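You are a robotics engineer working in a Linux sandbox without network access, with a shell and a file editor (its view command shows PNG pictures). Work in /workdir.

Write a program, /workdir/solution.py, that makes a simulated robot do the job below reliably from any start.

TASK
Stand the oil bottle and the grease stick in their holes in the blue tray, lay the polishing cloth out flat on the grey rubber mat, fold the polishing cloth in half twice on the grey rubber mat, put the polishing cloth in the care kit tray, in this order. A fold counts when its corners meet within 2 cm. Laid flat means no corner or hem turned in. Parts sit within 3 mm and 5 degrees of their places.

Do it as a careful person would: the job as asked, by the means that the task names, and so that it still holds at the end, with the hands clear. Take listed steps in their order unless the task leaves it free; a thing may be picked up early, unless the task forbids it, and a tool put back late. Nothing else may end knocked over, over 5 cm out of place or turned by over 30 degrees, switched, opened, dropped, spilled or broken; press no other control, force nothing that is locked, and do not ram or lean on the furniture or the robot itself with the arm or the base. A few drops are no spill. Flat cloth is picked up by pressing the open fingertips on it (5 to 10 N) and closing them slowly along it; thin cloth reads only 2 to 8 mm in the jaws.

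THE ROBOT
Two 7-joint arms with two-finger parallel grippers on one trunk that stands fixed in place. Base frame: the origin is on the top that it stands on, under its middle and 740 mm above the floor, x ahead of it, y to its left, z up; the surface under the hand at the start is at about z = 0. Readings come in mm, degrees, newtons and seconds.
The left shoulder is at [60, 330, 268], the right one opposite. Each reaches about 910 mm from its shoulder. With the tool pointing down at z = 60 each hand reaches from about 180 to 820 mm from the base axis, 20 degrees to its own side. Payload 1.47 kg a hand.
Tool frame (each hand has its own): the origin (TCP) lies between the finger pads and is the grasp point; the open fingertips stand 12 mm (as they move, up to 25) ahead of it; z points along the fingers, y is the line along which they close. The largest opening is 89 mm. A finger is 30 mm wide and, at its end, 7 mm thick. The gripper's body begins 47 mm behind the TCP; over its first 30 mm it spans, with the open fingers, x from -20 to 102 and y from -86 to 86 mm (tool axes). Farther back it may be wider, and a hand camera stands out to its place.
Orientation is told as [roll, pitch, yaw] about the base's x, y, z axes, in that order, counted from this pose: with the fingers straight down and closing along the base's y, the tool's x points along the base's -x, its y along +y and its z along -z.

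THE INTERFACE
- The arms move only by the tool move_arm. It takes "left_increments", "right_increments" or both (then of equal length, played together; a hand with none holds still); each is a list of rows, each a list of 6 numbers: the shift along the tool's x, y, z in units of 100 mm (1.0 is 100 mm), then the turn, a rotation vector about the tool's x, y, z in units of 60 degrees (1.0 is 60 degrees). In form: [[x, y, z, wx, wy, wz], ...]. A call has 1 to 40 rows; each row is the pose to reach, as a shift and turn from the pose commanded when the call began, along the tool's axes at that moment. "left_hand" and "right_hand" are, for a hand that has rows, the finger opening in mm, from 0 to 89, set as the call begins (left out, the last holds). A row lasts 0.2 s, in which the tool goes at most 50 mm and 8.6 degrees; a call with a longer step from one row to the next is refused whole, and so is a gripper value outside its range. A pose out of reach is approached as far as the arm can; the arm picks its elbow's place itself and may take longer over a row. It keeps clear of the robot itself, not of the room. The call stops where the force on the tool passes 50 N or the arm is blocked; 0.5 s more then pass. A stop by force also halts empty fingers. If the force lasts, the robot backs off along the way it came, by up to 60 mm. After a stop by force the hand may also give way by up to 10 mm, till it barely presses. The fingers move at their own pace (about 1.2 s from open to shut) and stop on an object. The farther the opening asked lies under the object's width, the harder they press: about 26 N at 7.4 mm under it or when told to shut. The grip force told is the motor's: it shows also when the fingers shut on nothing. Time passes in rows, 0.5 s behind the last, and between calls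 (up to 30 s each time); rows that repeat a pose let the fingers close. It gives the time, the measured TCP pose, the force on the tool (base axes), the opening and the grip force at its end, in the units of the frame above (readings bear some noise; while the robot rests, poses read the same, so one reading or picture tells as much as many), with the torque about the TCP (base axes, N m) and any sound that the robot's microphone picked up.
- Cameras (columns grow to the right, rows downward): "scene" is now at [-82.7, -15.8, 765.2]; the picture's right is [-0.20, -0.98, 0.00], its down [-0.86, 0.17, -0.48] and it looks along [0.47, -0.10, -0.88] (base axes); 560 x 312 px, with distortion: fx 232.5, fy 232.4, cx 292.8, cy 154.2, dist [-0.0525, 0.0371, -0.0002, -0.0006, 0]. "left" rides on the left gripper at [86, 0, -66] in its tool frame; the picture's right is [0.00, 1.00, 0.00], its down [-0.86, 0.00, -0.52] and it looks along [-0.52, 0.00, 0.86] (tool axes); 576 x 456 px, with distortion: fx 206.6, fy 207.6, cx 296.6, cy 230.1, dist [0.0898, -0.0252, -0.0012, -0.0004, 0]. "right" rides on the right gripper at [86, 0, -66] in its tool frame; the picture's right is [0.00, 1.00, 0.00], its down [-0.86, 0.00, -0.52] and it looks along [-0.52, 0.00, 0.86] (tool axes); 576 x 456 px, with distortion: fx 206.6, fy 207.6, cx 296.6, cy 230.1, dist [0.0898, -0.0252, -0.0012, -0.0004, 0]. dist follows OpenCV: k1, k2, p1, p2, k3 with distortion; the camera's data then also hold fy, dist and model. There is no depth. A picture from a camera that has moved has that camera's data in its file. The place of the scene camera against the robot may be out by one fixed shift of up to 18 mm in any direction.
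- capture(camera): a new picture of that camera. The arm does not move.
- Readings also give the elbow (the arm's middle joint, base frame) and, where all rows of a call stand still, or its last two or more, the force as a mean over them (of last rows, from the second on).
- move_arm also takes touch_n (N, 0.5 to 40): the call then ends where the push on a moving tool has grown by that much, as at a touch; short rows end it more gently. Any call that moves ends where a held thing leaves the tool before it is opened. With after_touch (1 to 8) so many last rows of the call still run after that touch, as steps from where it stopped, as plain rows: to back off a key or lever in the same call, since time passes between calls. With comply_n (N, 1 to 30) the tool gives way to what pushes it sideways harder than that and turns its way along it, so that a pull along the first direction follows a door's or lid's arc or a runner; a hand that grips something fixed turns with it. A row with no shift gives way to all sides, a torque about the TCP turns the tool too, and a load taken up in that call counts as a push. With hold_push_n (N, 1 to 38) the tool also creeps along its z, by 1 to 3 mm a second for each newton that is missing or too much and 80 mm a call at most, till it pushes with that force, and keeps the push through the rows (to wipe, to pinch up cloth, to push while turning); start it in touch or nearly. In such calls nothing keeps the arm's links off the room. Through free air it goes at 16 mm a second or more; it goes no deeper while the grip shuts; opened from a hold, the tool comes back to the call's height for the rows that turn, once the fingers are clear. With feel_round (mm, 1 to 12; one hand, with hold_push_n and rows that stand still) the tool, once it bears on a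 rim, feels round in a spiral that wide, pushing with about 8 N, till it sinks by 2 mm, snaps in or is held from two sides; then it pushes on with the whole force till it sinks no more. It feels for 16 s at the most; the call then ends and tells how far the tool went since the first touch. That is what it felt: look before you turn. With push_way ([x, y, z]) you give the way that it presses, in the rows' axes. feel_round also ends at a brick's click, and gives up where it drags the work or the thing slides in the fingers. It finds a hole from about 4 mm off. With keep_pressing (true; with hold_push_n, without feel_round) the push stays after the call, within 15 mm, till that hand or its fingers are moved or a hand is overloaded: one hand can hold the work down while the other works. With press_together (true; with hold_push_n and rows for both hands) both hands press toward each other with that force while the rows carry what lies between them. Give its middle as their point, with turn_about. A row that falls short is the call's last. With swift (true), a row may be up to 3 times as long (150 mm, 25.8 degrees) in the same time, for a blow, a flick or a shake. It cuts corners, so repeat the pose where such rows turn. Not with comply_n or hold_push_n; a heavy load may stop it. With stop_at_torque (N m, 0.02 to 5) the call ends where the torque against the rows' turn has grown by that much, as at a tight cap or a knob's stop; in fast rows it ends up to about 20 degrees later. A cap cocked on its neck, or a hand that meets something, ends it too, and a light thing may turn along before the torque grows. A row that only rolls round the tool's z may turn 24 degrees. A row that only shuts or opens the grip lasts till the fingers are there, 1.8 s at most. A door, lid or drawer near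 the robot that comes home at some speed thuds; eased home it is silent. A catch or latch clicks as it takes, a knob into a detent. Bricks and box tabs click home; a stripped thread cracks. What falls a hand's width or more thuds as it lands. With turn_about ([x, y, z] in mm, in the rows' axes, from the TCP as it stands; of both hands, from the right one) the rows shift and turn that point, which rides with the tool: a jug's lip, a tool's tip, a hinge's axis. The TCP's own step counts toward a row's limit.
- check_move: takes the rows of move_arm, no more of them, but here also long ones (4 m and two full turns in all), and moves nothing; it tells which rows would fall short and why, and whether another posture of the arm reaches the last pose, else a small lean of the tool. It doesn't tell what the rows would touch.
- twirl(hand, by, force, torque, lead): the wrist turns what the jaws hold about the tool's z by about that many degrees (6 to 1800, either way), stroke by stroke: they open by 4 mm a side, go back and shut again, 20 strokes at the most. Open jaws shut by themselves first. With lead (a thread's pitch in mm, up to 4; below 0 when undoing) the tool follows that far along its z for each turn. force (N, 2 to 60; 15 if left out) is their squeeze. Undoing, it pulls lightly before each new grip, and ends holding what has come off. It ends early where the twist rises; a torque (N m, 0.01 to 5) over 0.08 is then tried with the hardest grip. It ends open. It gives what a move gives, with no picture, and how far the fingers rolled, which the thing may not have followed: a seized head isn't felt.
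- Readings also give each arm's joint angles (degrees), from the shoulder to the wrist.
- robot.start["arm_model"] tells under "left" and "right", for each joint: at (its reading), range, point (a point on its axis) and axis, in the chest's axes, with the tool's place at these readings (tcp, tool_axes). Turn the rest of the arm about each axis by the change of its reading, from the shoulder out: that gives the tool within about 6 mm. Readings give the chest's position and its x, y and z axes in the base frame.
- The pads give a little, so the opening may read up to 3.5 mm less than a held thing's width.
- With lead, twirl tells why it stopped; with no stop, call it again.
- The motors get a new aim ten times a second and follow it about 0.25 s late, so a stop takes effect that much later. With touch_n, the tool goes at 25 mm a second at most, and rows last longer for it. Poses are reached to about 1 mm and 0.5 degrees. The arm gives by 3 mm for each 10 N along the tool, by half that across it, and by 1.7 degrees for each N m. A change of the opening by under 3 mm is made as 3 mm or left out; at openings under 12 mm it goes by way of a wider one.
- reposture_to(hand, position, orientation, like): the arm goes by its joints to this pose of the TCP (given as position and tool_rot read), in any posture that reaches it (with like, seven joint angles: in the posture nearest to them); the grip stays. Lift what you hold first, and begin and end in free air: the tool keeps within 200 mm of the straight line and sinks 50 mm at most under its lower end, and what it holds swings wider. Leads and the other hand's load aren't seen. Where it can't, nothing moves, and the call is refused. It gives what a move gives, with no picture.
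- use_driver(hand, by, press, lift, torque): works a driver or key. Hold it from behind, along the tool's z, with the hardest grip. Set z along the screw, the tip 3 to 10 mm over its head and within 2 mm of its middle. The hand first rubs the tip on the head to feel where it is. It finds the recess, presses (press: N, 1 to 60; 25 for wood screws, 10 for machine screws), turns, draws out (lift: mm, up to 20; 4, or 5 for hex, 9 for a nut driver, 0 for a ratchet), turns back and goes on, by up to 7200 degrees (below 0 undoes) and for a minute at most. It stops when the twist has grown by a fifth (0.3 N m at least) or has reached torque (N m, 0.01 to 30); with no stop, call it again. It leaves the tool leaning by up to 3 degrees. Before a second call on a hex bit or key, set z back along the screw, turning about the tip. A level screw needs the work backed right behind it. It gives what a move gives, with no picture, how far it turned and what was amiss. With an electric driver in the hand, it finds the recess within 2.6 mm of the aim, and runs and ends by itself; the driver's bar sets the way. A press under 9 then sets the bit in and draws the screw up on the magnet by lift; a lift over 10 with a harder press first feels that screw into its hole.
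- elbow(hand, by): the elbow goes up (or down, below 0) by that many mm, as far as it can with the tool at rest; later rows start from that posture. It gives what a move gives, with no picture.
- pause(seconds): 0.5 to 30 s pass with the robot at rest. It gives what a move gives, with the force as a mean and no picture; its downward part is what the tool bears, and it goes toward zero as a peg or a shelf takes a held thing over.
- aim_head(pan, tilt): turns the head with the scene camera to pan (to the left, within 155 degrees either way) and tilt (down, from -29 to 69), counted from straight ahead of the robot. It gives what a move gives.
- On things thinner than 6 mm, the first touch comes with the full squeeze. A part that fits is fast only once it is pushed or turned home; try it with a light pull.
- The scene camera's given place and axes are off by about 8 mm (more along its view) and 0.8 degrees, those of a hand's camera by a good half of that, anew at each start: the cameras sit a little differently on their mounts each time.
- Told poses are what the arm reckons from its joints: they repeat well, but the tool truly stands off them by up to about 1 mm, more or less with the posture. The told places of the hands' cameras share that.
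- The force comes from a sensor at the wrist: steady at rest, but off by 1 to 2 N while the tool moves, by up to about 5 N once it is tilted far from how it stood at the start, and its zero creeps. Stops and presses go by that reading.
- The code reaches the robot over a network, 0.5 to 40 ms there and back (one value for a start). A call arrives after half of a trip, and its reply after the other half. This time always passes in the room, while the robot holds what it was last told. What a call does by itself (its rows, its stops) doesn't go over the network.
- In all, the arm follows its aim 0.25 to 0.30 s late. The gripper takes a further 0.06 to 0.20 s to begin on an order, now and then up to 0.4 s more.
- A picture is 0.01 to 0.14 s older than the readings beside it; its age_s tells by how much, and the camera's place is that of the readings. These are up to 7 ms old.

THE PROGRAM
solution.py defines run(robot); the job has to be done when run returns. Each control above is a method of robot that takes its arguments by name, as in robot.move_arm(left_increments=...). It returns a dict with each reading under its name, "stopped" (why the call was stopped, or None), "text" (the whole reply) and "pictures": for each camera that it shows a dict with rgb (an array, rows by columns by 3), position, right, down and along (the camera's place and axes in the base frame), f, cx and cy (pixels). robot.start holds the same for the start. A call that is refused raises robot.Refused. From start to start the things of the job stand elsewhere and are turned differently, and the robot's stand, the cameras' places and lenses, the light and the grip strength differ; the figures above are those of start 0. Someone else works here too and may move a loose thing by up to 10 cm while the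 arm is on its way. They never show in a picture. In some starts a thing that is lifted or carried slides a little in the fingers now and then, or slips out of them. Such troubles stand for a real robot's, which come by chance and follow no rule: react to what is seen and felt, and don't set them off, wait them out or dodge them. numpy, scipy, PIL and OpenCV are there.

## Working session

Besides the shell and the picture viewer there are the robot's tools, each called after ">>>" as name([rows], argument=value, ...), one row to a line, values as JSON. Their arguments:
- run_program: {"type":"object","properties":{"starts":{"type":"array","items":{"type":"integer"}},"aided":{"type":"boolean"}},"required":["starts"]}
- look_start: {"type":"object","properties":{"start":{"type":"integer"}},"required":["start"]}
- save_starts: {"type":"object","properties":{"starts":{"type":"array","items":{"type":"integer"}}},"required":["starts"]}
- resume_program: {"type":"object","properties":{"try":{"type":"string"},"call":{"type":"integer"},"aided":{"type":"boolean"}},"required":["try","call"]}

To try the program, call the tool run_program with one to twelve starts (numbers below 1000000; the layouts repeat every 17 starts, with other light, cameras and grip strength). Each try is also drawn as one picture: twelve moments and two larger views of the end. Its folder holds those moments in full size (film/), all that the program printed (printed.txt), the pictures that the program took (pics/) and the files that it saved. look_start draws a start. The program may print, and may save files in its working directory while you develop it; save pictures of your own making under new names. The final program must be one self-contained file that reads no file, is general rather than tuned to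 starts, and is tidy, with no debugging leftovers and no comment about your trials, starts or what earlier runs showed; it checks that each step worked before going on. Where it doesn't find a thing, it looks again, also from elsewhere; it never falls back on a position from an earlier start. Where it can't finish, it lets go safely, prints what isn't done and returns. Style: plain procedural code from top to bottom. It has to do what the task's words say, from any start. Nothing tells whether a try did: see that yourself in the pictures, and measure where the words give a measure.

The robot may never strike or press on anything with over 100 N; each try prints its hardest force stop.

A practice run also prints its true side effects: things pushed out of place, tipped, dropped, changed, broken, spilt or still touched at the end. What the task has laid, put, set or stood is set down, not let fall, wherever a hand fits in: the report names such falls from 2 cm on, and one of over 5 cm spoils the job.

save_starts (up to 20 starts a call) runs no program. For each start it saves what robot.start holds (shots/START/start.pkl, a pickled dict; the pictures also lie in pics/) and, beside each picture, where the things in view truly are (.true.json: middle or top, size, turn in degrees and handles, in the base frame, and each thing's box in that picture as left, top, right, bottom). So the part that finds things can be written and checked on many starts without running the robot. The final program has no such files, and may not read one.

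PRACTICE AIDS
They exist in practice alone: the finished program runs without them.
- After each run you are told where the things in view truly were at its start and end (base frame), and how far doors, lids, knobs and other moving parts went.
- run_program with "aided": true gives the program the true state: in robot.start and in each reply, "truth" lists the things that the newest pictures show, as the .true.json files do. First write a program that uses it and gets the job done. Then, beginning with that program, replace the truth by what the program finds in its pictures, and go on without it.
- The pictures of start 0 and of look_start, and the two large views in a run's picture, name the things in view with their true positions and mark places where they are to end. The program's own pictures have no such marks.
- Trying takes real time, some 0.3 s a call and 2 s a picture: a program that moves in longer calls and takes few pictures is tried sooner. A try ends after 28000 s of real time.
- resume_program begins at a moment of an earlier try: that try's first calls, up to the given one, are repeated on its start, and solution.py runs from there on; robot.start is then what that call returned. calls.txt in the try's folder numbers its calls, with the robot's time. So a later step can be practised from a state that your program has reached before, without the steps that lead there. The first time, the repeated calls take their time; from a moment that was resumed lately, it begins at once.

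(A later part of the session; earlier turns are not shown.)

```bash
cd /workdir && cat src/p0_head.py
```

```text
"""Stow the oil bottle and the grease stick, then flatten, fold and stow the polishing cloth.

Lengths are in mm and angles in degrees, in the robot's base frame. A step that
finds it has not worked raises RuntimeError; its caller lets go, looks again and
starts over from what it sees.
"""
import itertools

import cv2
import numpy as np
from scipy.ndimage import gaussian_filter1d, map_coordinates, maximum_filter1d
from scipy.optimize import least_squares, minimize
from scipy.spatial.transform import Rotation

HANDS = ("left", "right")
OTHER = {"left": "right", "right": "left"}
SIDE = {"left": 1, "right": -1}
UP = np.array([0.0, 0.0, 1.0])
TOOL_DOWN = np.diag([-1.0, 1.0, -1.0])
TIP = 25.0                      # shut fingertips ahead of the TCP
CLEAR = 150.0                   # TCP height that clears everything on the table
HOVER = 82.0                    # how far above its grasp a hand clears a part
LOW, OVER_TRAY = 14.0, 46.0     # a carried part's foot above the table, and above the tray
GRIPPER = np.array([(x, y, z) for x in (-15, 15) for half, z in ((35, 22), (45, -10), (70, -47)) for y in (-half, half)]
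                   + [(x, y, -47) for x in (45, 75, 102) for y in (-30, 0, 30)])

MAT_SIZE, MAT_Z = (410.0, 370.0), 3.0
TRAY_SIZE, TRAY_Z, TRAY_FLOOR = (234.0, 294.0), 30.0, 4.0
STRIP_Z, HOLE_FLOOR, STRIP_OFFSET, HOLE_OFFSET, BAY_OFFSET = 27.0, 6.0, 115.0, 68.5, 30.0
CLOTH = 330.0

# A pinch, by what it takes: how far inside the corner the inner finger lands, the
# push in N, the thickness under that finger, and the least that the jaws then read.
PINCHES = {"heap": (46, 7, 1.3, 1.0), "one layer": (42, 7, 1.3, 1.0),
           "two layers": (45, 10, 2.8, 1.0), "four layers": (48, 12, 4.6, 1.0)}

# Ways of the fingertips, as distance toward the cloth's body and height above the mat.
DRAG = [(430, 440), (380, 330), (30, 50), (0, 30)]
TRAIL = [(310, 310), (280, 270), (20, 35), (0, 20)]
LAY = [(335, 325), (285, 262), (15, 17), (0, 4)]
FOLD_OUT = [(10, 315), (10, 295), (70, 255), (230, 115)]
FOLD_BACK = [(105, 100), (45, 58), (-3, 22), (0, 13)]
INTO_BAY = [(100, 320), (100, 270), (110, 215), (70, 175), (-10, 95), (-55, 45), (-68, 17)]

# Outlines are rings (height from, radius from, height to, radius to, colour). The
# first of the colours is the one to search for, and lies about the key height.
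PARTS = {
    "oil bottle": {
        "width": 32, "height": 94, "hole": 17.4, "colours": ("red", "yellow", "white"), "key height": 75,
        "outline": [(0, 15.8, 26.5, 15.8, "white"), (26.5, 15.8, 52, 15.8, "yellow"), (52, 15.8, 57, 15, "white"),
                    (57, 15, 65.5, 9, "white"), (65.5, 8.5, 76.7, 8.5, "red"), (76.7, 3.4, 94, 1.6, "red")]},
    "grease stick": {
        "width": 22, "height": 64, "hole": 12.2, "colours": ("sky", "black"), "key height": 24,
        "outline": [(1.5, 10, 52.4, 10.3, "sky"), (52.4, 10.6, 64, 10.6, "black")]},
}

G = {}                          # the robot, its last reading and what has been found


# ---------------------------------------------------------------- geometry

def way(angle):
    return np.array([np.cos(np.radians(angle)), np.sin(np.radians(angle))])


def bearing(v):
    return np.degrees(np.arctan2(v[1], v[0]))


def wrap(angle):
    return (angle + 180) % 360 - 180


def length(v):
    return np.linalg.norm(v, axis=-1)


def unit(v):
    return v / np.maximum(length(v), 1e-9)[..., None]


def at(xy, z):
    xy = np.asarray(xy, float)[..., :2]
    return np.concatenate([xy, np.broadcast_to(z, xy.shape[:-1])[..., None]], -1)


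def local(points, middle, angle):
    """Points of the table in the axes of something that lies at middle, turned by angle."""
    return (np.asarray(points)[..., :2] - middle) @ np.c_[way(angle), way(angle + 90)]


def beyond_mat(points):
    """How far points lie outside the mat; below zero inside it."""
    return (np.abs(local(points, *G["mat"])) - np.divide(MAT_SIZE, 2)).max(-1)


def beyond_tray(points):
    return (np.abs(local(points, *G["tray"])) - np.divide(TRAY_SIZE[::-1], 2)).max(-1)


def turn(vector):
    return Rotation.from_rotvec(np.radians(vector)).as_matrix()


def leaning(direction, angle):
    """The turn that swings downward fingers toward a level direction."""
    return turn(angle * np.array([direction[1], -direction[0], 0.0]))


def tool(yaw):
    return turn(yaw * UP) @ TOOL_DOWN


# ---------------------------------------------------------------- reach

def azimuth(hand, p):
    return bearing(p[:2] - G["shoulder"][hand][:2])


def wrist_turn(hand, p, yaw):
    """Where the last joint stands in its travel, 0 to 360; it cannot pass those ends."""
    return SIDE[hand] * (yaw - azimuth(hand, p)) % 360


def overreach(hand, p, R):
    """By how much the wrist would be too far from the shoulder or too near to it."""
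    out = p - G["shoulder"][hand]
    wrist = out - 247 * R[:, 2] - 76 * unit(out - (out @ R[:, 2]) * R[:, 2])
    return max(length(wrist) - 635, 168 - wrist[:2] @ unit(out[:2]), 0)


def lean_needed(hand, tip):
    """The least lean, outward or (below zero) inward, with which the fingertips reach tip."""
    out = tip - G["shoulder"][hand]
    angles = np.array(sorted(np.arange(-46, 47, 2.0), key=abs))
    s, c = np.sin(np.radians(angles)), np.cos(np.radians(angles))
    radius = length(out[:2]) - (247 + TIP) * s - 76 * c
    height = out[2] + (247 + TIP) * c - 76 * s
    miss = np.maximum(np.maximum(np.hypot(radius, height) - 638, 168 - radius), 0)
    return angles[np.argmin(miss)], miss.min()


def tip_pose(hand, tip, yaw):
    """The pose with the fingertips at tip, upright where the arm allows."""
    R = leaning(way(azimuth(hand, tip)), lean_needed(hand, tip)[0]) @ tool(yaw)
    return tip - TIP * R[:, 2], R


def strain(hand, tip):
    """How awkward a place is for a hand: its lean, and its nearness to what it must not touch."""
    lean, miss = lean_needed(hand, tip)
    cost = abs(lean) + miss
    cost += max(260 - length(tip[:2] - G["shoulder"][OTHER[hand]][:2]), 0)
    cost += max(170 - length(tip[:2]), 0)
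    for place in G["stowed"].values():
        cost += max(120 - length(tip[:2] - place), 0) * (tip[2] < 110) / 2
    return cost


def yaw_cost(hand, tips, yaws):
    """How badly a run of poses suits the last joint, or swings the camera into something."""
    angles = np.unwrap([wrist_turn(hand, p, yaw) for p, yaw in zip(tips, yaws)], period=360)
    cost = 10 * max(14 - angles.min(), angles.max() - 346, 0) + np.abs(angles - 170).max() / 40
    for tip, yaw in zip(tips, yaws):
        camera = tip[:2] - 95 * way(yaw)
        cost += max(110 - length(camera), 0)
        cost += sum(max(130 - length(camera - G["shoulder"][h][:2]), 0) for h in HANDS)
        cost += sum(max(85 - length(camera - place), 0) for place in G["stowed"].values()) * (tip[2] < 70)
    return cost


def best_yaw(hand, tips, yaws):
    """The fingers look alike after half a turn: give the first yaw in its better version."""
    return yaws[0] + min((0, 180), key=lambda k: yaw_cost(hand, tips, np.add(yaws, k)))


# ---------------------------------------------------------------- motion

def reading(hand, name):
    return G["reading"][hand + "_" + name]


def pose_of(hand):
    R = Rotation.from_euler("xyz", reading(hand, "tool_rot"), degrees=True).as_matrix()
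    return np.array(reading(hand, "position"), float), R @ TOOL_DOWN


def shifted(hand, by):
    p, R = pose_of(hand)
    return p + by, R


def yaw_and_lean(hand, p, R):
    axis = np.cross(-UP, R[:, 2])
    lean = unit(axis) * np.degrees(np.arctan2(length(axis), -R[2, 2]))
    turned = wrist_turn(hand, p, bearing(-(turn(lean).T @ R)[:, 0]))
    if np.allclose(p, pose_of(hand)[0]) and np.allclose(R, pose_of(hand)[1]):
        joint = reading(hand, "joint angles")[6] + 180
        turned = joint + wrap(turned - joint)
    return azimuth(hand, p) + SIDE[hand] * turned, lean


def between(hand, start, end, count, arc):
    """Poses from start to end, straight or in an arc about the shoulder, within the last joint's travel."""
    (p0, _), (p1, _) = start, end
    (yaw0, lean0), (yaw1, lean1) = yaw_and_lean(hand, *start), yaw_and_lean(hand, *end)
    centre = G["shoulder"][hand][:2]
    poses = []
    for t in np.arange(1, count + 1) / count:
        p = p0 + t * (p1 - p0)
        if arc:
            radius = (1 - t) * length(p0[:2] - centre) + t * length(p1[:2] - centre)
            p = at(centre + radius * way((1 - t) * azimuth(hand, p0) + t * azimuth(hand, p1)), p[2])
        poses.append((p, turn(lean0 + t * (lean1 - lean0)) @ tool(yaw0 + t * (yaw1 - yaw0))))
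    return poses


def increment(start, end):
    (p0, R0), (p1, R1) = start, end
    return np.r_[R0.T @ (p1 - p0) / 100, np.degrees(Rotation.from_matrix(R0.T @ R1).as_rotvec()) / 60]


def rows_needed(hand, start, end, step, arc):
    poses = [start] + between(hand, start, end, 12, arc)
    steps = np.array([increment(a, b) for a, b in zip(poses, poses[1:])])
    return max(1, int(np.ceil(12 * max(100 * length(steps[:, :3]).max() / step, 60 * length(steps[:, 3:]).max() / 8))))


def play(paths, grip=None, **options):
    """Run one call's worth of poses for each hand."""
    for hand, poses in paths.items():
        options[hand + "_increments"] = [increment(pose_of(hand), pose).tolist() for pose in poses]
        if grip is not None:
            options[hand + "_hand"] = float(grip)
    try:
        G["reading"] = G["robot"].move_arm(**options)
    except G["robot"].Refused as refusal:
        raise RuntimeError("a move was refused: %s" % refusal)
    return G["reading"]["stopped"]


def move(goals, step=45, grip=None, rest=0, arc=False, exact=True, **options):
    """Take the hands, in step, through their lists of poses. True if a touch ended the move."""
    goals = {hand: list(poses) for hand, poses in goals.items()}
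    for _ in range(12):
        paths, stage = {hand: [] for hand in goals}, []
        starts = {hand: pose_of(hand) for hand in goals}
        for k, ends in enumerate(zip(*goals.values())):
            ends = dict(zip(goals, ends))
            count = max(rows_needed(hand, starts[hand], ends[hand], step, arc) for hand in goals)
            for hand in goals:
                paths[hand] += between(hand, starts[hand], ends[hand], count, arc)
            starts = ends
            stage += [k] * count
        paths = {hand: (poses + poses[-1:] * rest)[:40] for hand, poses in paths.items()}
        stopped = play(paths, grip, **options)
        grip, done = None, 40
        if stopped and "left the tool" in stopped:
            # Cloth that settles in the jaws is told in the same words as a loss.
            check_hold()
            done = int(stopped.split("row ")[1].split()[0]) - 1
        elif stopped and "touch_n" in options:
            return True
        elif stopped:
            raise RuntimeError("the arm was stopped: " + stopped)
        elif exact:
            for hand, poses in paths.items():
                miss = increment(pose_of(hand), poses[-1])
                if 100 * length(miss[:3]) > 12 or 60 * length(miss[3:]) > 6:
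                    raise RuntimeError("the %s hand fell short of its aim" % hand)
        if done >= len(stage):
            check_hold()
            return False
        goals = {hand: poses[stage[done]:] for hand, poses in goals.items()}
    raise RuntimeError("a move kept being stopped")


def check_hold():
    for hand, least in G["holding"].items():
        if reading(hand, "finger_gap") < least:
            raise RuntimeError("the %s hand lost its hold" % hand)


def stay(hands, rows=1, grip=None, **options):
    return play({hand: [pose_of(hand)] * rows for hand in hands}, grip, **options)


def release(hands, gap):
    for hand in hands:
        G["holding"].pop(hand, None)
    stay(hands, 3, gap)


def parked(hand):
    """Off to the hand's own side, with its wrist turned much as it is."""
    angle = SIDE[hand] * 25
    turned = np.clip(reading(hand, "joint angles")[6] + 180, 60, 300)
    return at(G["shoulder"][hand][:2] + 380 * way(angle), 300), tool(angle + SIDE[hand] * turned)


def travel(goals, **options):
    """Take empty hands to their poses over everything on the table; an idle hand makes room."""
    idle = [hand for hand in HANDS if hand not in goals and hand not in G["holding"]]
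    travel_together({hand: parked(hand) for hand in idle if length(pose_of(hand)[0] - parked(hand)[0]) > 30}, grip=89)
    travel_together(goals, **options)


def travel_together(goals, **options):
    routes = {}
    for hand, (p1, R1) in goals.items():
        p0, R0 = pose_of(hand)
        floor = CLEAR if length(increment((p0, R0), (at(p1, p0[2]), R1))) > 0.7 else 0
        if p0[2] < max(floor, 80) - 10:
            move({hand: [(at(p0, max(floor, 80)), R0)]})
        routes[hand] = [(at(p1, max(p1[2], floor)), R1), (p1, R1)]
    if routes:
        move(routes, arc=True, **options)


def let_go():
    """Set down whatever is still in the fingers, open them and draw the hands up."""
    holding = [hand for hand in G["holding"] if reading(hand, "finger_gap") >= G["holding"][hand]]
    G["holding"].clear()
    for hand in sorted(HANDS, key=lambda h: h not in holding):
        try:
            p, R = pose_of(hand)
            if hand in holding and p[2] > 60:
                move({hand: [(at(p, min(p[2], 130)), R)]})
                move({hand: [(at(p, 45), R)]}, step=5, touch_n=4)
            if p[2] < CLEAR:
                stay([hand], 3, max(50, reading(hand, "finger_gap")))
                move({hand: [shifted(hand, (CLEAR - pose_of(hand)[0][2]) * UP)]})
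        except RuntimeError as trouble:
            print("While letting go:", trouble)
```

```bash
cd /workdir && cat src/p3_cloth.py
```

```text
# ---------------------------------------------------------------- pinching and carrying cloth

def fingertips(hand):
    p, R = pose_of(hand)
    return p + TIP * R[:, 2]


def yaw_now(hand):
    return yaw_and_lean(hand, *pose_of(hand))[0]


def pinch_pose(hand, corner, inward, yaw, kind, gap, z):
    """The inner finger keeps its place on the cloth while the outer one, held a little lower, closes on it."""
    depth, _, stack, _ = PINCHES[kind]
    tip = at(corner + (depth - max(gap, 4) / 2) * inward, MAT_Z)
    tilt = leaning(inward, np.degrees(np.arctan2(stack, max(gap, 12) + 7)))
    pitched = (tilt @ tool(yaw) @ turn((0, pitch, 0)) for pitch in sorted(range(-32, 33, 4), key=abs))
    R = min(pitched, key=lambda R: overreach(hand, at(corner + depth / 2 * inward, MAT_Z + TIP), R))
    return at(tip - TIP * R[:, 2], z), R


def pinch(grips, kind):
    """Take cloth at each hand's (corner, inward, yaw), after a close look at the corner."""
    depth, push, stack, least = PINCHES[kind]
    gap = depth + 12
    travel({hand: pinch_pose(hand, *grip, kind, gap, 115) for hand, grip in grips.items()}, grip=gap, rest=1)
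    for hand, (corner, inward, yaw) in grips.items():
        picture = capture(hand)
        if kind != "heap":
            seen = tip_near(picture, corner, inward, 25)
            grips[hand] = (corner if seen is None else seen, inward, yaw)
        inside, outside = colour(picture, "yellow", at(grips[hand][0] + np.outer((depth - 8, -25), inward), MAT_Z))
        if inside < 0.5 or outside > 0.5:
            raise RuntimeError("the cloth is no longer where it was")
    above = TIP + (20 if kind == "heap" else 6 + stack)
    move({hand: [pinch_pose(hand, *grip, kind, gap, ground_height(grip[0] + depth * grip[1]) + above + rise)
                 for rise in (50, 12, 0)] for hand, grip in grips.items()}, step=30)
    stay(grips, 9 if kind == "heap" else 5, hold_push_n=push)
    for wide, narrow in itertools.pairwise([gap, 38, 25, 14, 0]):
        play({hand: [pinch_pose(hand, *grip, kind, opening, pose_of(hand)[0][2]) for opening in ((wide + narrow) / 2, narrow)]
              for hand, grip in grips.items()}, narrow, hold_push_n=push)
    G["holding"].update({hand: least for hand in grips})
    check_hold()


def poses_along(hand, tips, yaws):
    """Poses for the fingertips' way on from where they are; the wrist stops short of its travel's ends."""
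    turns = [wrist_turn(hand, p, yaw) for p, yaw in zip([fingertips(hand), *tips], [yaw_now(hand), *yaws])]
    turns = np.clip(np.unwrap(turns, period=360)[1:], 10, 350)
    return [tip_pose(hand, tip, azimuth(hand, tip) + SIDE[hand] * turned) for tip, turned in zip(tips, turns)]


def way_along(profile, origin, body):
    return [at(origin + s * body, MAT_Z + z) for s, z in profile]


def hem_between(left, right):
    """A line between the hands: its middle, the bearing that it faces and its width."""
    return (left + right) / 2, wrap(bearing(left - right) - 90), length((left - right)[:2])


def hem_ends(hand, middles, facings, width):
    return [middle + at(SIDE[hand] * width / 2 * way(facing + 90), 0) for middle, facing in zip(middles, facings)]


def hem_cost(middles, facing, width):
    """How awkward it is to carry a hem through these places; the arms must not come to cross."""
    ends = {hand: hem_ends(hand, middles, [facing] * len(middles), width) for hand in HANDS}
    cost = (facing / 15) ** 2 + 3 * max(abs(facing) - 60, 0)
    for hand in HANDS:
        strains = [strain(hand, tip) for tip in ends[hand]]
        cost += max(strains) + strains[-1] + 2 * max(10 - beyond_tray(ends[hand]).min(), 0)
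    return cost


def carry_hem(middles, facing=None, width=None, step=30, **options):
    """Carry what both hands hold through these places. It turns and widens on the way to the first."""
    start, facing_now, width_now = hem_between(*map(fingertips, HANDS))
    turned = 0 if facing is None else wrap(facing - facing_now)
    shares = np.linspace(0, 1, int(abs(turned) / 15) + 2)[1:]
    middles = [start + share * (middles[0] - start) for share in shares] + list(middles[1:])
    turns = turned * np.r_[shares, np.ones(len(middles) - len(shares))]
    ends = {hand: hem_ends(hand, middles, facing_now + turns, width or width_now) for hand in HANDS}
    return move({hand: poses_along(hand, ends[hand], yaw_now(hand) + turns) for hand in HANDS}, step=step, **options)


def plan_hem(ends, slant, middles, facing):
    """The cost and the grips of taking a hem by its corners and carrying it through these places.

    The cloth's body lies to the left of the way from the first end to the second.
    """
    body = way(bearing(ends[1] - ends[0]) + 90)
    corners = dict(zip(HANDS, sorted(ends, key=lambda end: -end[1])))
    middle, facing_now, width = hem_between(*corners.values())
    width -= 80 * way(slant)[1]
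    cost = hem_cost([at(middle + 30 * body, MAT_Z)], facing_now, width) + abs(facing - facing_now) / 10
    grips = {}
    for hand, corner in corners.items():
        outward = SIDE[hand] * way(facing_now + 90)
        inward, yaw = way(slant) @ [body, -outward], bearing(way(slant) @ [-outward, -body])
        tips = [at(corner + 30 * inward, MAT_Z), *hem_ends(hand, middles, [facing] * len(middles), width)]
        yaws = yaw + np.r_[0, np.full(len(middles), facing - facing_now)]
        # The cameras go on the outside where they can; between hands that are close they have no room.
        costs = [yaw_cost(hand, tips, yaws), yaw_cost(hand, tips, yaws + 180) + 20 + 5 * max(250 - width, 0)]
        grips[hand] = (corner, inward, yaw + 180 * np.argmin(costs))
        cost += min(costs) + 2 * strain(hand, tips[0])
    return cost + hem_cost(middles, facing, width), grips


def side_of(ends):
    """Whether the cloth's body lies ahead of this hem (1) or behind it (-1)."""
    return 1 if ends[0][1] > ends[1][1] else -1


def lift_hem(body, height, slack):
    """Peel the cloth off the table, rising toward its body so as not to drag it."""
    middle, _, width = hem_between(*map(fingertips, HANDS))
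    carry_hem(way_along([(10, 30), (50, 130), (110, height)], middle[:2], body), width=width - slack, step=40)


def stretch():
    """Draw the hands apart, in front of the robot, until the cloth between them is taut. Gives their distance."""
    middle = at(np.mean([G["shoulder"][hand] for hand in HANDS], 0)[:2] + (340, 0), 340)
    carry_hem([middle], 0, rest=2)
    if not carry_hem([middle], 0, 470, step=5, touch_n=3):
        raise RuntimeError("the cloth did not come taut")
    check_hold()
    return hem_between(*map(fingertips, HANDS))[2] - 8


def release_and_pat(spots):
    """Let go, then press the pinched ridge flat with shut fingertips."""
    release(spots, 50)
    move({hand: [shifted(hand, 55 * UP)] for hand in spots})
    poses = {hand: [tip_pose(hand, at(spot, z), yaw_now(hand)) for z in (55, 28, 16)] for hand, spot in spots.items()}
    move({hand: poses[hand][:1] for hand in spots}, grip=0, rest=3)
    move({hand: poses[hand][1:] for hand in spots}, step=20)
    stay(spots, 5, hold_push_n=6)
    move({hand: poses[hand][:1] for hand in spots})


# ---------------------------------------------------------------- laying the cloth out flat

def off_table(points):
    spots = at(points, 0)
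    table = colour(G["survey"], "green", spots) + colour(G["survey"], "yellow", spots) > 0.5
    return np.where(table | (beyond_mat(points) < 0), 0, 60) + np.maximum(70 - beyond_tray(points), 0)


def pinch_edge(picture, outline):
    """Take the cloth by its edge, best a hand's width along a hem from a flat corner. Gives the hand that has it."""
    inward, unlikely = inward_of(outline, 20), np.full(len(outline), 40.0)
    for tip, sign, run in itertools.product(tips_of(picture, outline), (1, -1), range(80, 130)):
        k = (tip["index"] + sign * run) % len(outline)
        unlikely[k] = min(unlikely[k], tip["fault"] + 3 * max(run - length(outline[k] - tip["place"]), 0) + abs(run - 105) / 5)
    unlikely += np.abs(bends(outline)) / 5 + G["dice"].uniform(0, 6, len(outline))

    def grip(hand, k, slant):
        closing = way(bearing(inward[k]) + slant)
        return outline[k], closing, best_yaw(hand, [at(outline[k], 0)], [bearing(closing) + 90])

    def cost(choice):
        hand, k, _ = choice
        tip = at(outline[k] + 30 * inward[k], MAT_Z)
        return (unlikely[k] + 1.5 * strain(hand, tip) + yaw_cost(hand, [tip], [grip(*choice)[2]])
                + off_table(outline[[k]] - 15 * inward[k])[0] / 2 - 4 * SIDE[hand])
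    choice = min(itertools.product(HANDS, range(0, len(outline), 10), (-28, 28)), key=cost)
    pinch({choice[0]: grip(*choice)}, "heap")
    return choice[0]


def drag_out(hand):
    """Let the cloth hang from one hand and trail it out, so that a corner comes to lie at its far end."""
    def cost(choice):
        end, body = choice[0], way(SIDE[hand] * choice[1])
        tails = end + np.outer((0, 250, 350, 450), body)
        return (sum(strain(hand, tip) for tip in way_along(DRAG[::3], end, body)) + off_table(tails).sum()
                + sum(strain(OTHER[hand], at(tail, MAT_Z)) for tail in tails[1:])
                + abs(choice[1] + 90) / 5 + length(tails[2] - G["mat"][0]) / 20)
    end, angle = min(itertools.product(grid(G["mat"][0], 240, 40).reshape(-1, 2), range(-135, -44, 15)), key=cost)
    body = way(SIDE[hand] * angle)
    tips = [at(fingertips(hand), 300)] + way_along(DRAG, end, body)
    move({hand: [tip_pose(hand, tips[0], yaw_now(hand))]
          + [tip_pose(hand, tip, azimuth(hand, tip) + SIDE[hand] * 150) for tip in tips[1:]]}, step=35)
    return end + 300 * body


def pinch_tip(hand, near, score):
    """Look at the cloth about a place, and take the tip that scores best."""
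    picture, outline = look_at_cloth(hand, near, 240)
    tips = [] if outline is None else tips_of(picture, outline)
    if not tips:
        raise RuntimeError("no corner of the cloth was seen")
    best = max(tips, key=lambda tip: score(tip["place"]) - min(tip["fault"], 30))
    corner, inward = best["place"], best["inward"]
    pinch({hand: (corner, inward, best_yaw(hand, [at(corner, 0)], [bearing(inward) + 90]))}, "one layer")
    return inward


def trail_out(width):
    """Lay what hangs between the hands toward the robot, with its lowest tip on the mat."""
    def cost(choice):
        end, facing = choice
        lowest = end + np.outer((200, 310), way(facing))
        return (hem_cost(way_along(TRAIL[::3], end, way(facing)), facing, width)
                + np.maximum(beyond_mat(lowest) + 40, 0).sum() + sum(strain(hand, at(lowest[1], MAT_Z)) for hand in HANDS))
    end, facing = min(itertools.product(grid(G["mat"][0], 240, 40).reshape(-1, 2), range(-60, 61, 20)), key=cost)
    carry_hem(way_along(TRAIL, end, way(facing)), facing, width)
    return end, way(facing)


def plan_lay(side):
    """The cost, end and facing of the best lay on the mat, with the body ahead of the hem (1) or behind it (-1)."""
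    middle, angle = G["mat"]
    plans = []
    for facing, shift in itertools.product(wrap(angle + np.arange(0, 360, 90)), (-18, 0, 18)):
        end = middle + shift * way(angle) - side * (CLOTH / 2 - 25) * way(facing)
        plans.append((hem_cost(way_along(LAY[::3], end, side * way(facing)), facing, 290) + abs(shift) / 6, end, facing))
    return min(plans, key=lambda plan: plan[0])


def lay_flat(side, width):
    _, end, facing = plan_lay(side)
    body = side * way(facing)
    carry_hem(way_along(LAY[:1], end, body), facing, width, rest=3)
    carry_hem(way_along(LAY[1:], end, body), facing, width)
    G["cloth"] = G["mat"][0]
    release_and_pat({hand: fingertips(hand)[:2] - 4 * body for hand in HANDS})


def shake_out(picture, outline):
    """From any heap, get to two neighbouring corners: what hangs lowest is a corner."""
    older = pinch_edge(picture, outline)
    G["cloth"] = None
    tail = drag_out(older)
    pinch_tip(OTHER[older], tail, lambda tip: length(tip - fingertips(older)[:2]))
    lift_hem(np.zeros(2), 320, 30)
    width = stretch()
    for _ in range(3):
        end, body = trail_out(width)
        kept = fingertips(OTHER[older])[:2]
        release([older], 50)
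        inward = pinch_tip(older, end + 170 * body, lambda tip: (tip - end) @ body - max(270 - length(tip - kept), 0))
        facing = hem_between(*map(fingertips, HANDS))[1]
        side = np.sign(inward @ way(facing))
        lift_hem(side * way(facing), 320, 30)
        width = stretch()
        if 265 < width < 325:
            break
        older = OTHER[older]
    lay_flat(side, width)


def plan_relay(picture, outline):
    """The grips and the side of the best hem that lies whole and flat, or None."""
    plans = []
    for a, b in itertools.permutations(tips_of(picture, outline), 2):
        ends = np.array([a["place"], b["place"]])
        edge = np.roll(outline, -a["index"], 0)[:(b["index"] - a["index"]) % len(outline)]
        crooked = np.abs(local(edge, ends[0], bearing(ends[1] - ends[0]))[:, 1]).max()
        short = abs(length(ends[1] - ends[0]) - CLOTH)
        if short < 35 and crooked < 25 and max(a["fault"], b["fault"]) < 22:
            side = side_of(ends)
            _, end, facing = plan_lay(side)
            cost, grips = plan_hem(ends, 45, way_along(LAY[::3], end, side * way(facing)), facing)
            plans.append((cost / 4 + short + crooked + a["fault"] + b["fault"], grips, side))
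    return min(plans, key=lambda plan: plan[0])[1:] if plans else None


def corners_of(picture, outline):
    """The four tips at the corners of the cloth's box, or None."""
    tips = tips_of(picture, outline)
    found = [min(tips, key=lambda tip: length(tip["place"] - corner), default=None) for corner in box_of(outline)]
    whole = tips and all(length(tip["place"] - corner) < 40 for tip, corner in zip(found, box_of(outline)))
    return found if whole else None


def sides_of(corners):
    return length(np.roll(corners, -1, 0) - corners)


def flat_report(picture, outline):
    tips = corners_of(picture, outline)
    if tips is None:
        return None
    corners = np.array([tip["place"] for tip in tips])
    return area(outline) / CLOTH ** 2, sides_of(corners), np.array([tip["fault"] for tip in tips]), beyond_mat(outline).max()


def lies_flat(picture, outline):
    report = flat_report(picture, outline)
    return report is not None and report[0] > 0.96 and report[1].min() > 315 and report[2].max() < 12 and report[3] < 0


def flatten():
    for _ in range(8):
        picture, outline = find_cloth()
        if lies_flat(picture, outline):
            return
        plan = area(outline) > 0.6 * CLOTH ** 2 and plan_relay(picture, outline)
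        if plan:
            grips, side = plan
            pinch(grips, "one layer")
            lift_hem(side * way(hem_between(*map(fingertips, HANDS))[1]), 320, 5)
            lay_flat(side, stretch())
        else:
            shake_out(picture, outline)
    raise RuntimeError("the cloth would not lie flat")
```

```bash
cd /workdir && cat src/p4_fold.py src/p5_run.py dev/x3.py dev/hooks.py dev/trace.py dev/build.sh
```

```text
# ---------------------------------------------------------------- folding the cloth

def folded_corners(size):
    """The corners of the cloth, which has to lie as a rectangle of this size."""
    picture, outline = find_cloth()
    tips = corners_of(picture, outline)
    corners = tips and np.array([tip["place"] for tip in tips])
    if tips is None or np.abs(np.sort(sides_of(corners)) - np.repeat(size, 2)).max() > 22:
        G["folds"] = None
        raise RuntimeError("the cloth does not lie as it should")
    return corners


def plan_fold(corners, width, slant):
    """The grips on a hem of this width, and where the folded cloth's hems are to lie: side, middle and facing."""
    plans = []
    for ends in zip(corners, np.roll(corners, -1, 0)):
        if abs(length(ends[1] - ends[0]) - width) > 40:
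            continue
        side = side_of(ends)
        for facing, middle in itertools.product(range(-60, 61, 15), grid(G["mat"][0], 50, 50).reshape(-1, 2)):
            body, across = side * way(facing), way(facing + 90)
            margin = -beyond_mat([middle + a * CLOTH / 4 * body + b * width / 2 * across for a in (-1, 1) for b in (-1, 1)]).max()
            if margin > 5:
                hem = middle - CLOTH / 4 * body
                cost, grips = plan_hem(ends, slant, way_along(FOLD_OUT[::3] + FOLD_BACK[-1:], hem, body), facing)
                cost += max(40 - margin, 0) + length(middle - G["mat"][0]) / 20
                if width > 0.75 * CLOTH:
                    cost += min(hem_cost([at(middle + a * 125 * across, MAT_Z)], wrap(2 * facing + 180) / 2, 130) for a in (-1, 1))
                plans.append((cost, grips, side, hem, facing))
    return min(plans, key=lambda plan: plan[0])[1:]


def lower_corner(hand, guess, inward):
    for camera in (hand, OTHER[hand], "scene"):
        seen = tip_near(capture(camera), guess, inward, 60)
        if seen is not None:
            return seen
    raise RuntimeError("a lower corner of the cloth was not seen")


def fold(width, slant, kind):
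    """Lift one hem until the cloth hangs, lay its lower half down, and bring the hem back over the lower corners."""
    grips, side, hem, facing = plan_fold(folded_corners((width, CLOTH)), width, slant)
    pinch(grips, kind)
    G["folds"] = None
    facing_before = hem_between(*map(fingertips, HANDS))[1]
    lift_hem(side * way(facing_before), 315, 2)
    body = side * way(facing)
    carry_hem(way_along(FOLD_OUT[:1], hem, body), facing, rest=3)
    carry_hem(way_along(FOLD_OUT[1:], hem, body), facing, rest=1)
    outward = {hand: SIDE[hand] * way(facing + 90) for hand in HANDS}
    lower = [lower_corner(hand, hem + width / 2 * outward[hand], unit(body - outward[hand])) for hand in HANDS]
    hem, facing, _ = hem_between(*lower)
    body = side * way(facing)
    carry_hem(way_along(FOLD_BACK, hem + (PINCHES[kind][0] - 10) * way(slant)[0] * body, body), facing, rest=1)
    release_and_pat({hand: fingertips(hand)[:2] - 8 * way(slant) @ [body, -outward[hand]] for hand in HANDS})
    G["cloth"] = hem + CLOTH / 4 * body
    return body, facing - facing_before


def fold_once():
    body, _ = fold(CLOTH, 45, "one layer")
    G["folds"], G["loose"] = 1, -body


def fold_again():
    body, turned = fold(CLOTH / 2, 25, "two layers")
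    G["folds"], G["loose"] = 2, way(bearing(G["loose"]) + turned) - body


# ---------------------------------------------------------------- putting the cloth in the tray

def stow_cloth():
    """Take all four corners together, and trail the folded cloth into the bay along a diagonal."""
    find_tray()
    corners = folded_corners((CLOTH / 2, CLOTH / 2))
    corner = corners[np.argmax(corners @ G["loose"])]
    inward = unit(corners.mean(0) - corner)
    middle, angle = G["tray"]
    bay = middle + BAY_OFFSET * way(angle)

    def course(choice):
        body, flip = way(angle + choice[0]), choice[1]
        tips = [at(corner + 45 * inward, MAT_Z), at(corner + 100 * inward, 320), *way_along(INTO_BAY, bay, body)]
        return tips, np.r_[[bearing(inward)] * 2, [bearing(body)] * len(INTO_BAY)] + flip

    def cost(choice):
        tips, yaws = course(choice)
        return (yaw_cost("left", tips, yaws) + max(strain("left", tip) for tip in tips[2:]) + strain("left", tips[-1])
                + abs(wrap(yaws[-1] - yaws[0])) / 30)
    choice = min(itertools.product((45, 135, 225, 315), (90, 270)), key=cost)
    tips, yaws = course(choice)
    pinch({"left": (corner, inward, yaws[0])}, "four layers")
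    G["folds"] = None
    poses = poses_along("left", [tips[0] + at(10 * inward, 50), *tips[1:]], yaws)
    move({"left": poses[:3]}, step=35, rest=3)
    move({"left": poses[3:]}, step=20, rest=2)
    release_and_pat({"left": fingertips("left")[:2] - 12 * way(angle + choice[0])})
    G["cloth"] = bay


# ---------------------------------------------------------------- the job

def begin(robot):
    cameras = HANDS + ("scene",)
    G.update({"robot": robot, "reading": robot.start, "holding": {}, "stowed": {}, "tray": None, "hole end": None,
              "cloth": None, "dice": np.random.default_rng(0),
              "mount": {c: np.zeros(6) for c in cameras}, "gain": {c: np.ones(3) for c in cameras},
              "shoulder": {h: np.add(robot.start["chest position"], robot.start["arm_model"][h]["point"][1]) for h in HANDS}})

def run(robot):
    begin(robot)
    find_mat()
    for name in PARTS:
        for attempt in range(5):
            try:
                stow_part(name); break
            except RuntimeError as e:
                print("trouble", name, e, G["reading"]["t"]); let_go()
    laid = 0
    for attempt in range(5):
        try:
            picture, outline = find_cloth()
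            print("FLAT?", flat_report(picture, outline), _cloth())
            if lies_flat(picture, outline) or laid == 3: break
            plan = area(outline) > 0.6 * CLOTH ** 2 and plan_relay(picture, outline)
            if plan:
                grips, side = plan
                pinch(grips, "one layer")
                lift_hem(side * way(hem_between(*map(fingertips, HANDS))[1]), 320, 5)
                lay_flat(side, stretch())
            else:
                shake_out(picture, outline)
            laid += 1
        except RuntimeError as e:
            print("@ trouble", e, G["reading"]["t"]); let_go()
    try:
        fold_once(); print("FOLD1", _cloth())
        fold_again(); print("FOLD2", _cloth())
        stow_cloth(); print("STOWED", _cloth())
        find_cloth()
    except RuntimeError as e:
        print("@ trouble", e, G["reading"]["t"]); let_go()

# ================= dev hooks (not part of the final program) =================
import pickle, time, inspect, sys, traceback
np.set_printoptions(precision=1, suppress=True, linewidth=220, legacy="1.25")
_print, _log = print, open("log.txt", "w")
def print(*a, **k):
    _print(*a, file=_log, flush=True, **k)
    if a and str(a[0]).startswith(("END", "CRASH", "@")): _print(*[str(x)[-600:] for x in a])
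D = {"n": 0, "T": time.time(), "truth": {}}
_SKIP = {"play", "move", "stay", "_w", "_move_arm", "_capture", "capture", "travel_together", "<module>", "run", "<lambda>", "<genexpr>", "<listcomp>"}
def _who(k=3):
    f, out = sys._getframe(1), []
    while f and len(out) < k:
        if f.f_code.co_name not in _SKIP and f.f_globals is globals(): out.append(f.f_code.co_name)
        f = f.f_back
    return out
def _note(r):
    for t in r.get("truth") or []: D["truth"][t["name"] + ("" if "centre" in t or t["name"] != "care kit tray" else " bay")] = t
def _cloth():
    t = D["truth"].get("polishing cloth")
    return "" if not t else "C %s top %d open %.2f" % (str(np.array(t["own_corners"]).astype(int).tolist()).replace(" ", ""), t["top_z"], t["lies_open"])
def _parts():
    return " ".join("%s %s t%s" % (n[0], np.array(D["truth"][n]["centre"]).astype(int), D["truth"][n].get("tilt")) for n in ("rail oil bottle", "grease stick") if n in D["truth"])
def _fmt(v):
    if isinstance(v, dict): return "{" + ", ".join("%s: %s" % (k, _fmt(x)) for k, x in v.items()) + "}" if "rgb" not in v and "outline" not in v else "<>"
    if isinstance(v, (list, tuple)): return "(" + ", ".join(_fmt(x) for x in v[:10]) + ")"
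    if isinstance(v, np.ndarray): return str(v) if v.size <= 8 else "<%s>" % (v.shape,)
    if isinstance(v, (float, np.floating)): return "%.2f" % v
    return str(v)
class _Robot:
    def __init__(s, r): s.r = r; s.start = r.start; s.Refused = r.Refused; _note(r.start)
    def __getattr__(s, k): return getattr(s.r, k)
    def move_arm(s, **kw):
        r = s.r.move_arm(**kw); _note(r)
        line = "  %.1f %s" % (r["t"], "<".join(_who(2)))
        for h in HANDS:
            if h + "_increments" in kw:
                line += " | %s %s %s F%s g%.1f/%.0f" % (h[0], np.array(r[h + "_position"]), np.array(r[h + "_tool_rot"]).round().astype(int), np.array(r[h + "_contact_force"]).round().astype(int), r[h + "_finger_gap"], r[h + "_grasp_force"])
        who = _who(9)
        print(line, (r["stopped"] or "")[:90], _parts() if any("part" in w for w in who) else _cloth() if "travel" not in who else "")
        if "short" in r["text"] or "could not" in r["text"]: print("     TEXT", [l for l in r["text"].split("\n") if "short" in l or "could not" in l], r["left_joint angles"], r["right_joint angles"])
        return r
    def capture(s, camera):
        r = s.r.capture(camera=camera); _note(r); D["n"] += 1
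        name = "v%03d_%s_%s" % (D["n"], camera[0], "-".join(w for w in _who(4) if w not in ("look_down", "search_pictures"))[:30])
        keep = {k: v for k, v in G.items() if k not in ("robot", "reading")}
        pickle.dump(dict(pic=r["pictures"][camera], cam=camera, truth=r.get("truth"), all=dict(D["truth"]), G=keep, reading={k: v for k, v in G["reading"].items() if k not in ("pictures", "arm_model")}), open(name + ".pkl", "wb"))
        print("  PIC", name)
        return r
def _trace(*names):
    for name in names:
        if name not in globals(): continue
        def make(f, name):
            def _w(*a, **k):
                T = time.process_time()
                try: out = f(*a, **k)
                except RuntimeError as e:
                    print("!!", name, "raised", e); raise
                print(">>", name, _fmt(a), "->", _fmt(out), "(cpu %.1f, real %.0f)" % (time.process_time() - T, time.time() - D["T"]))
                return out
            return _w
        globals()[name] = make(globals()[name], name)
_run = run
def run(robot):
    try: _run(_Robot(robot))
    except Exception: print("CRASH", traceback.format_exc())
    print("END", _cloth(), _parts(), "real %.0f" % (time.time() - D["T"]))
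_trace(*open_trace)

open_trace = "find_mat find_tray held_offset find_part relay_part insert_part stow_part tip_near pinch pinch_edge drag_out trail_out plan_relay lay_flat shake_out stretch plan_fold fold folded_corners flatten stow_cloth iron".split()
#!/bin/bash
# build.sh [extra.py]  -> dev solution with hooks
cd /workdir
cat src/p[0-9]*.py dev/trace.py ${1:+dev/$1} dev/hooks.py > solution.py
python3 -m py_compile solution.py && wc -l solution.py
```

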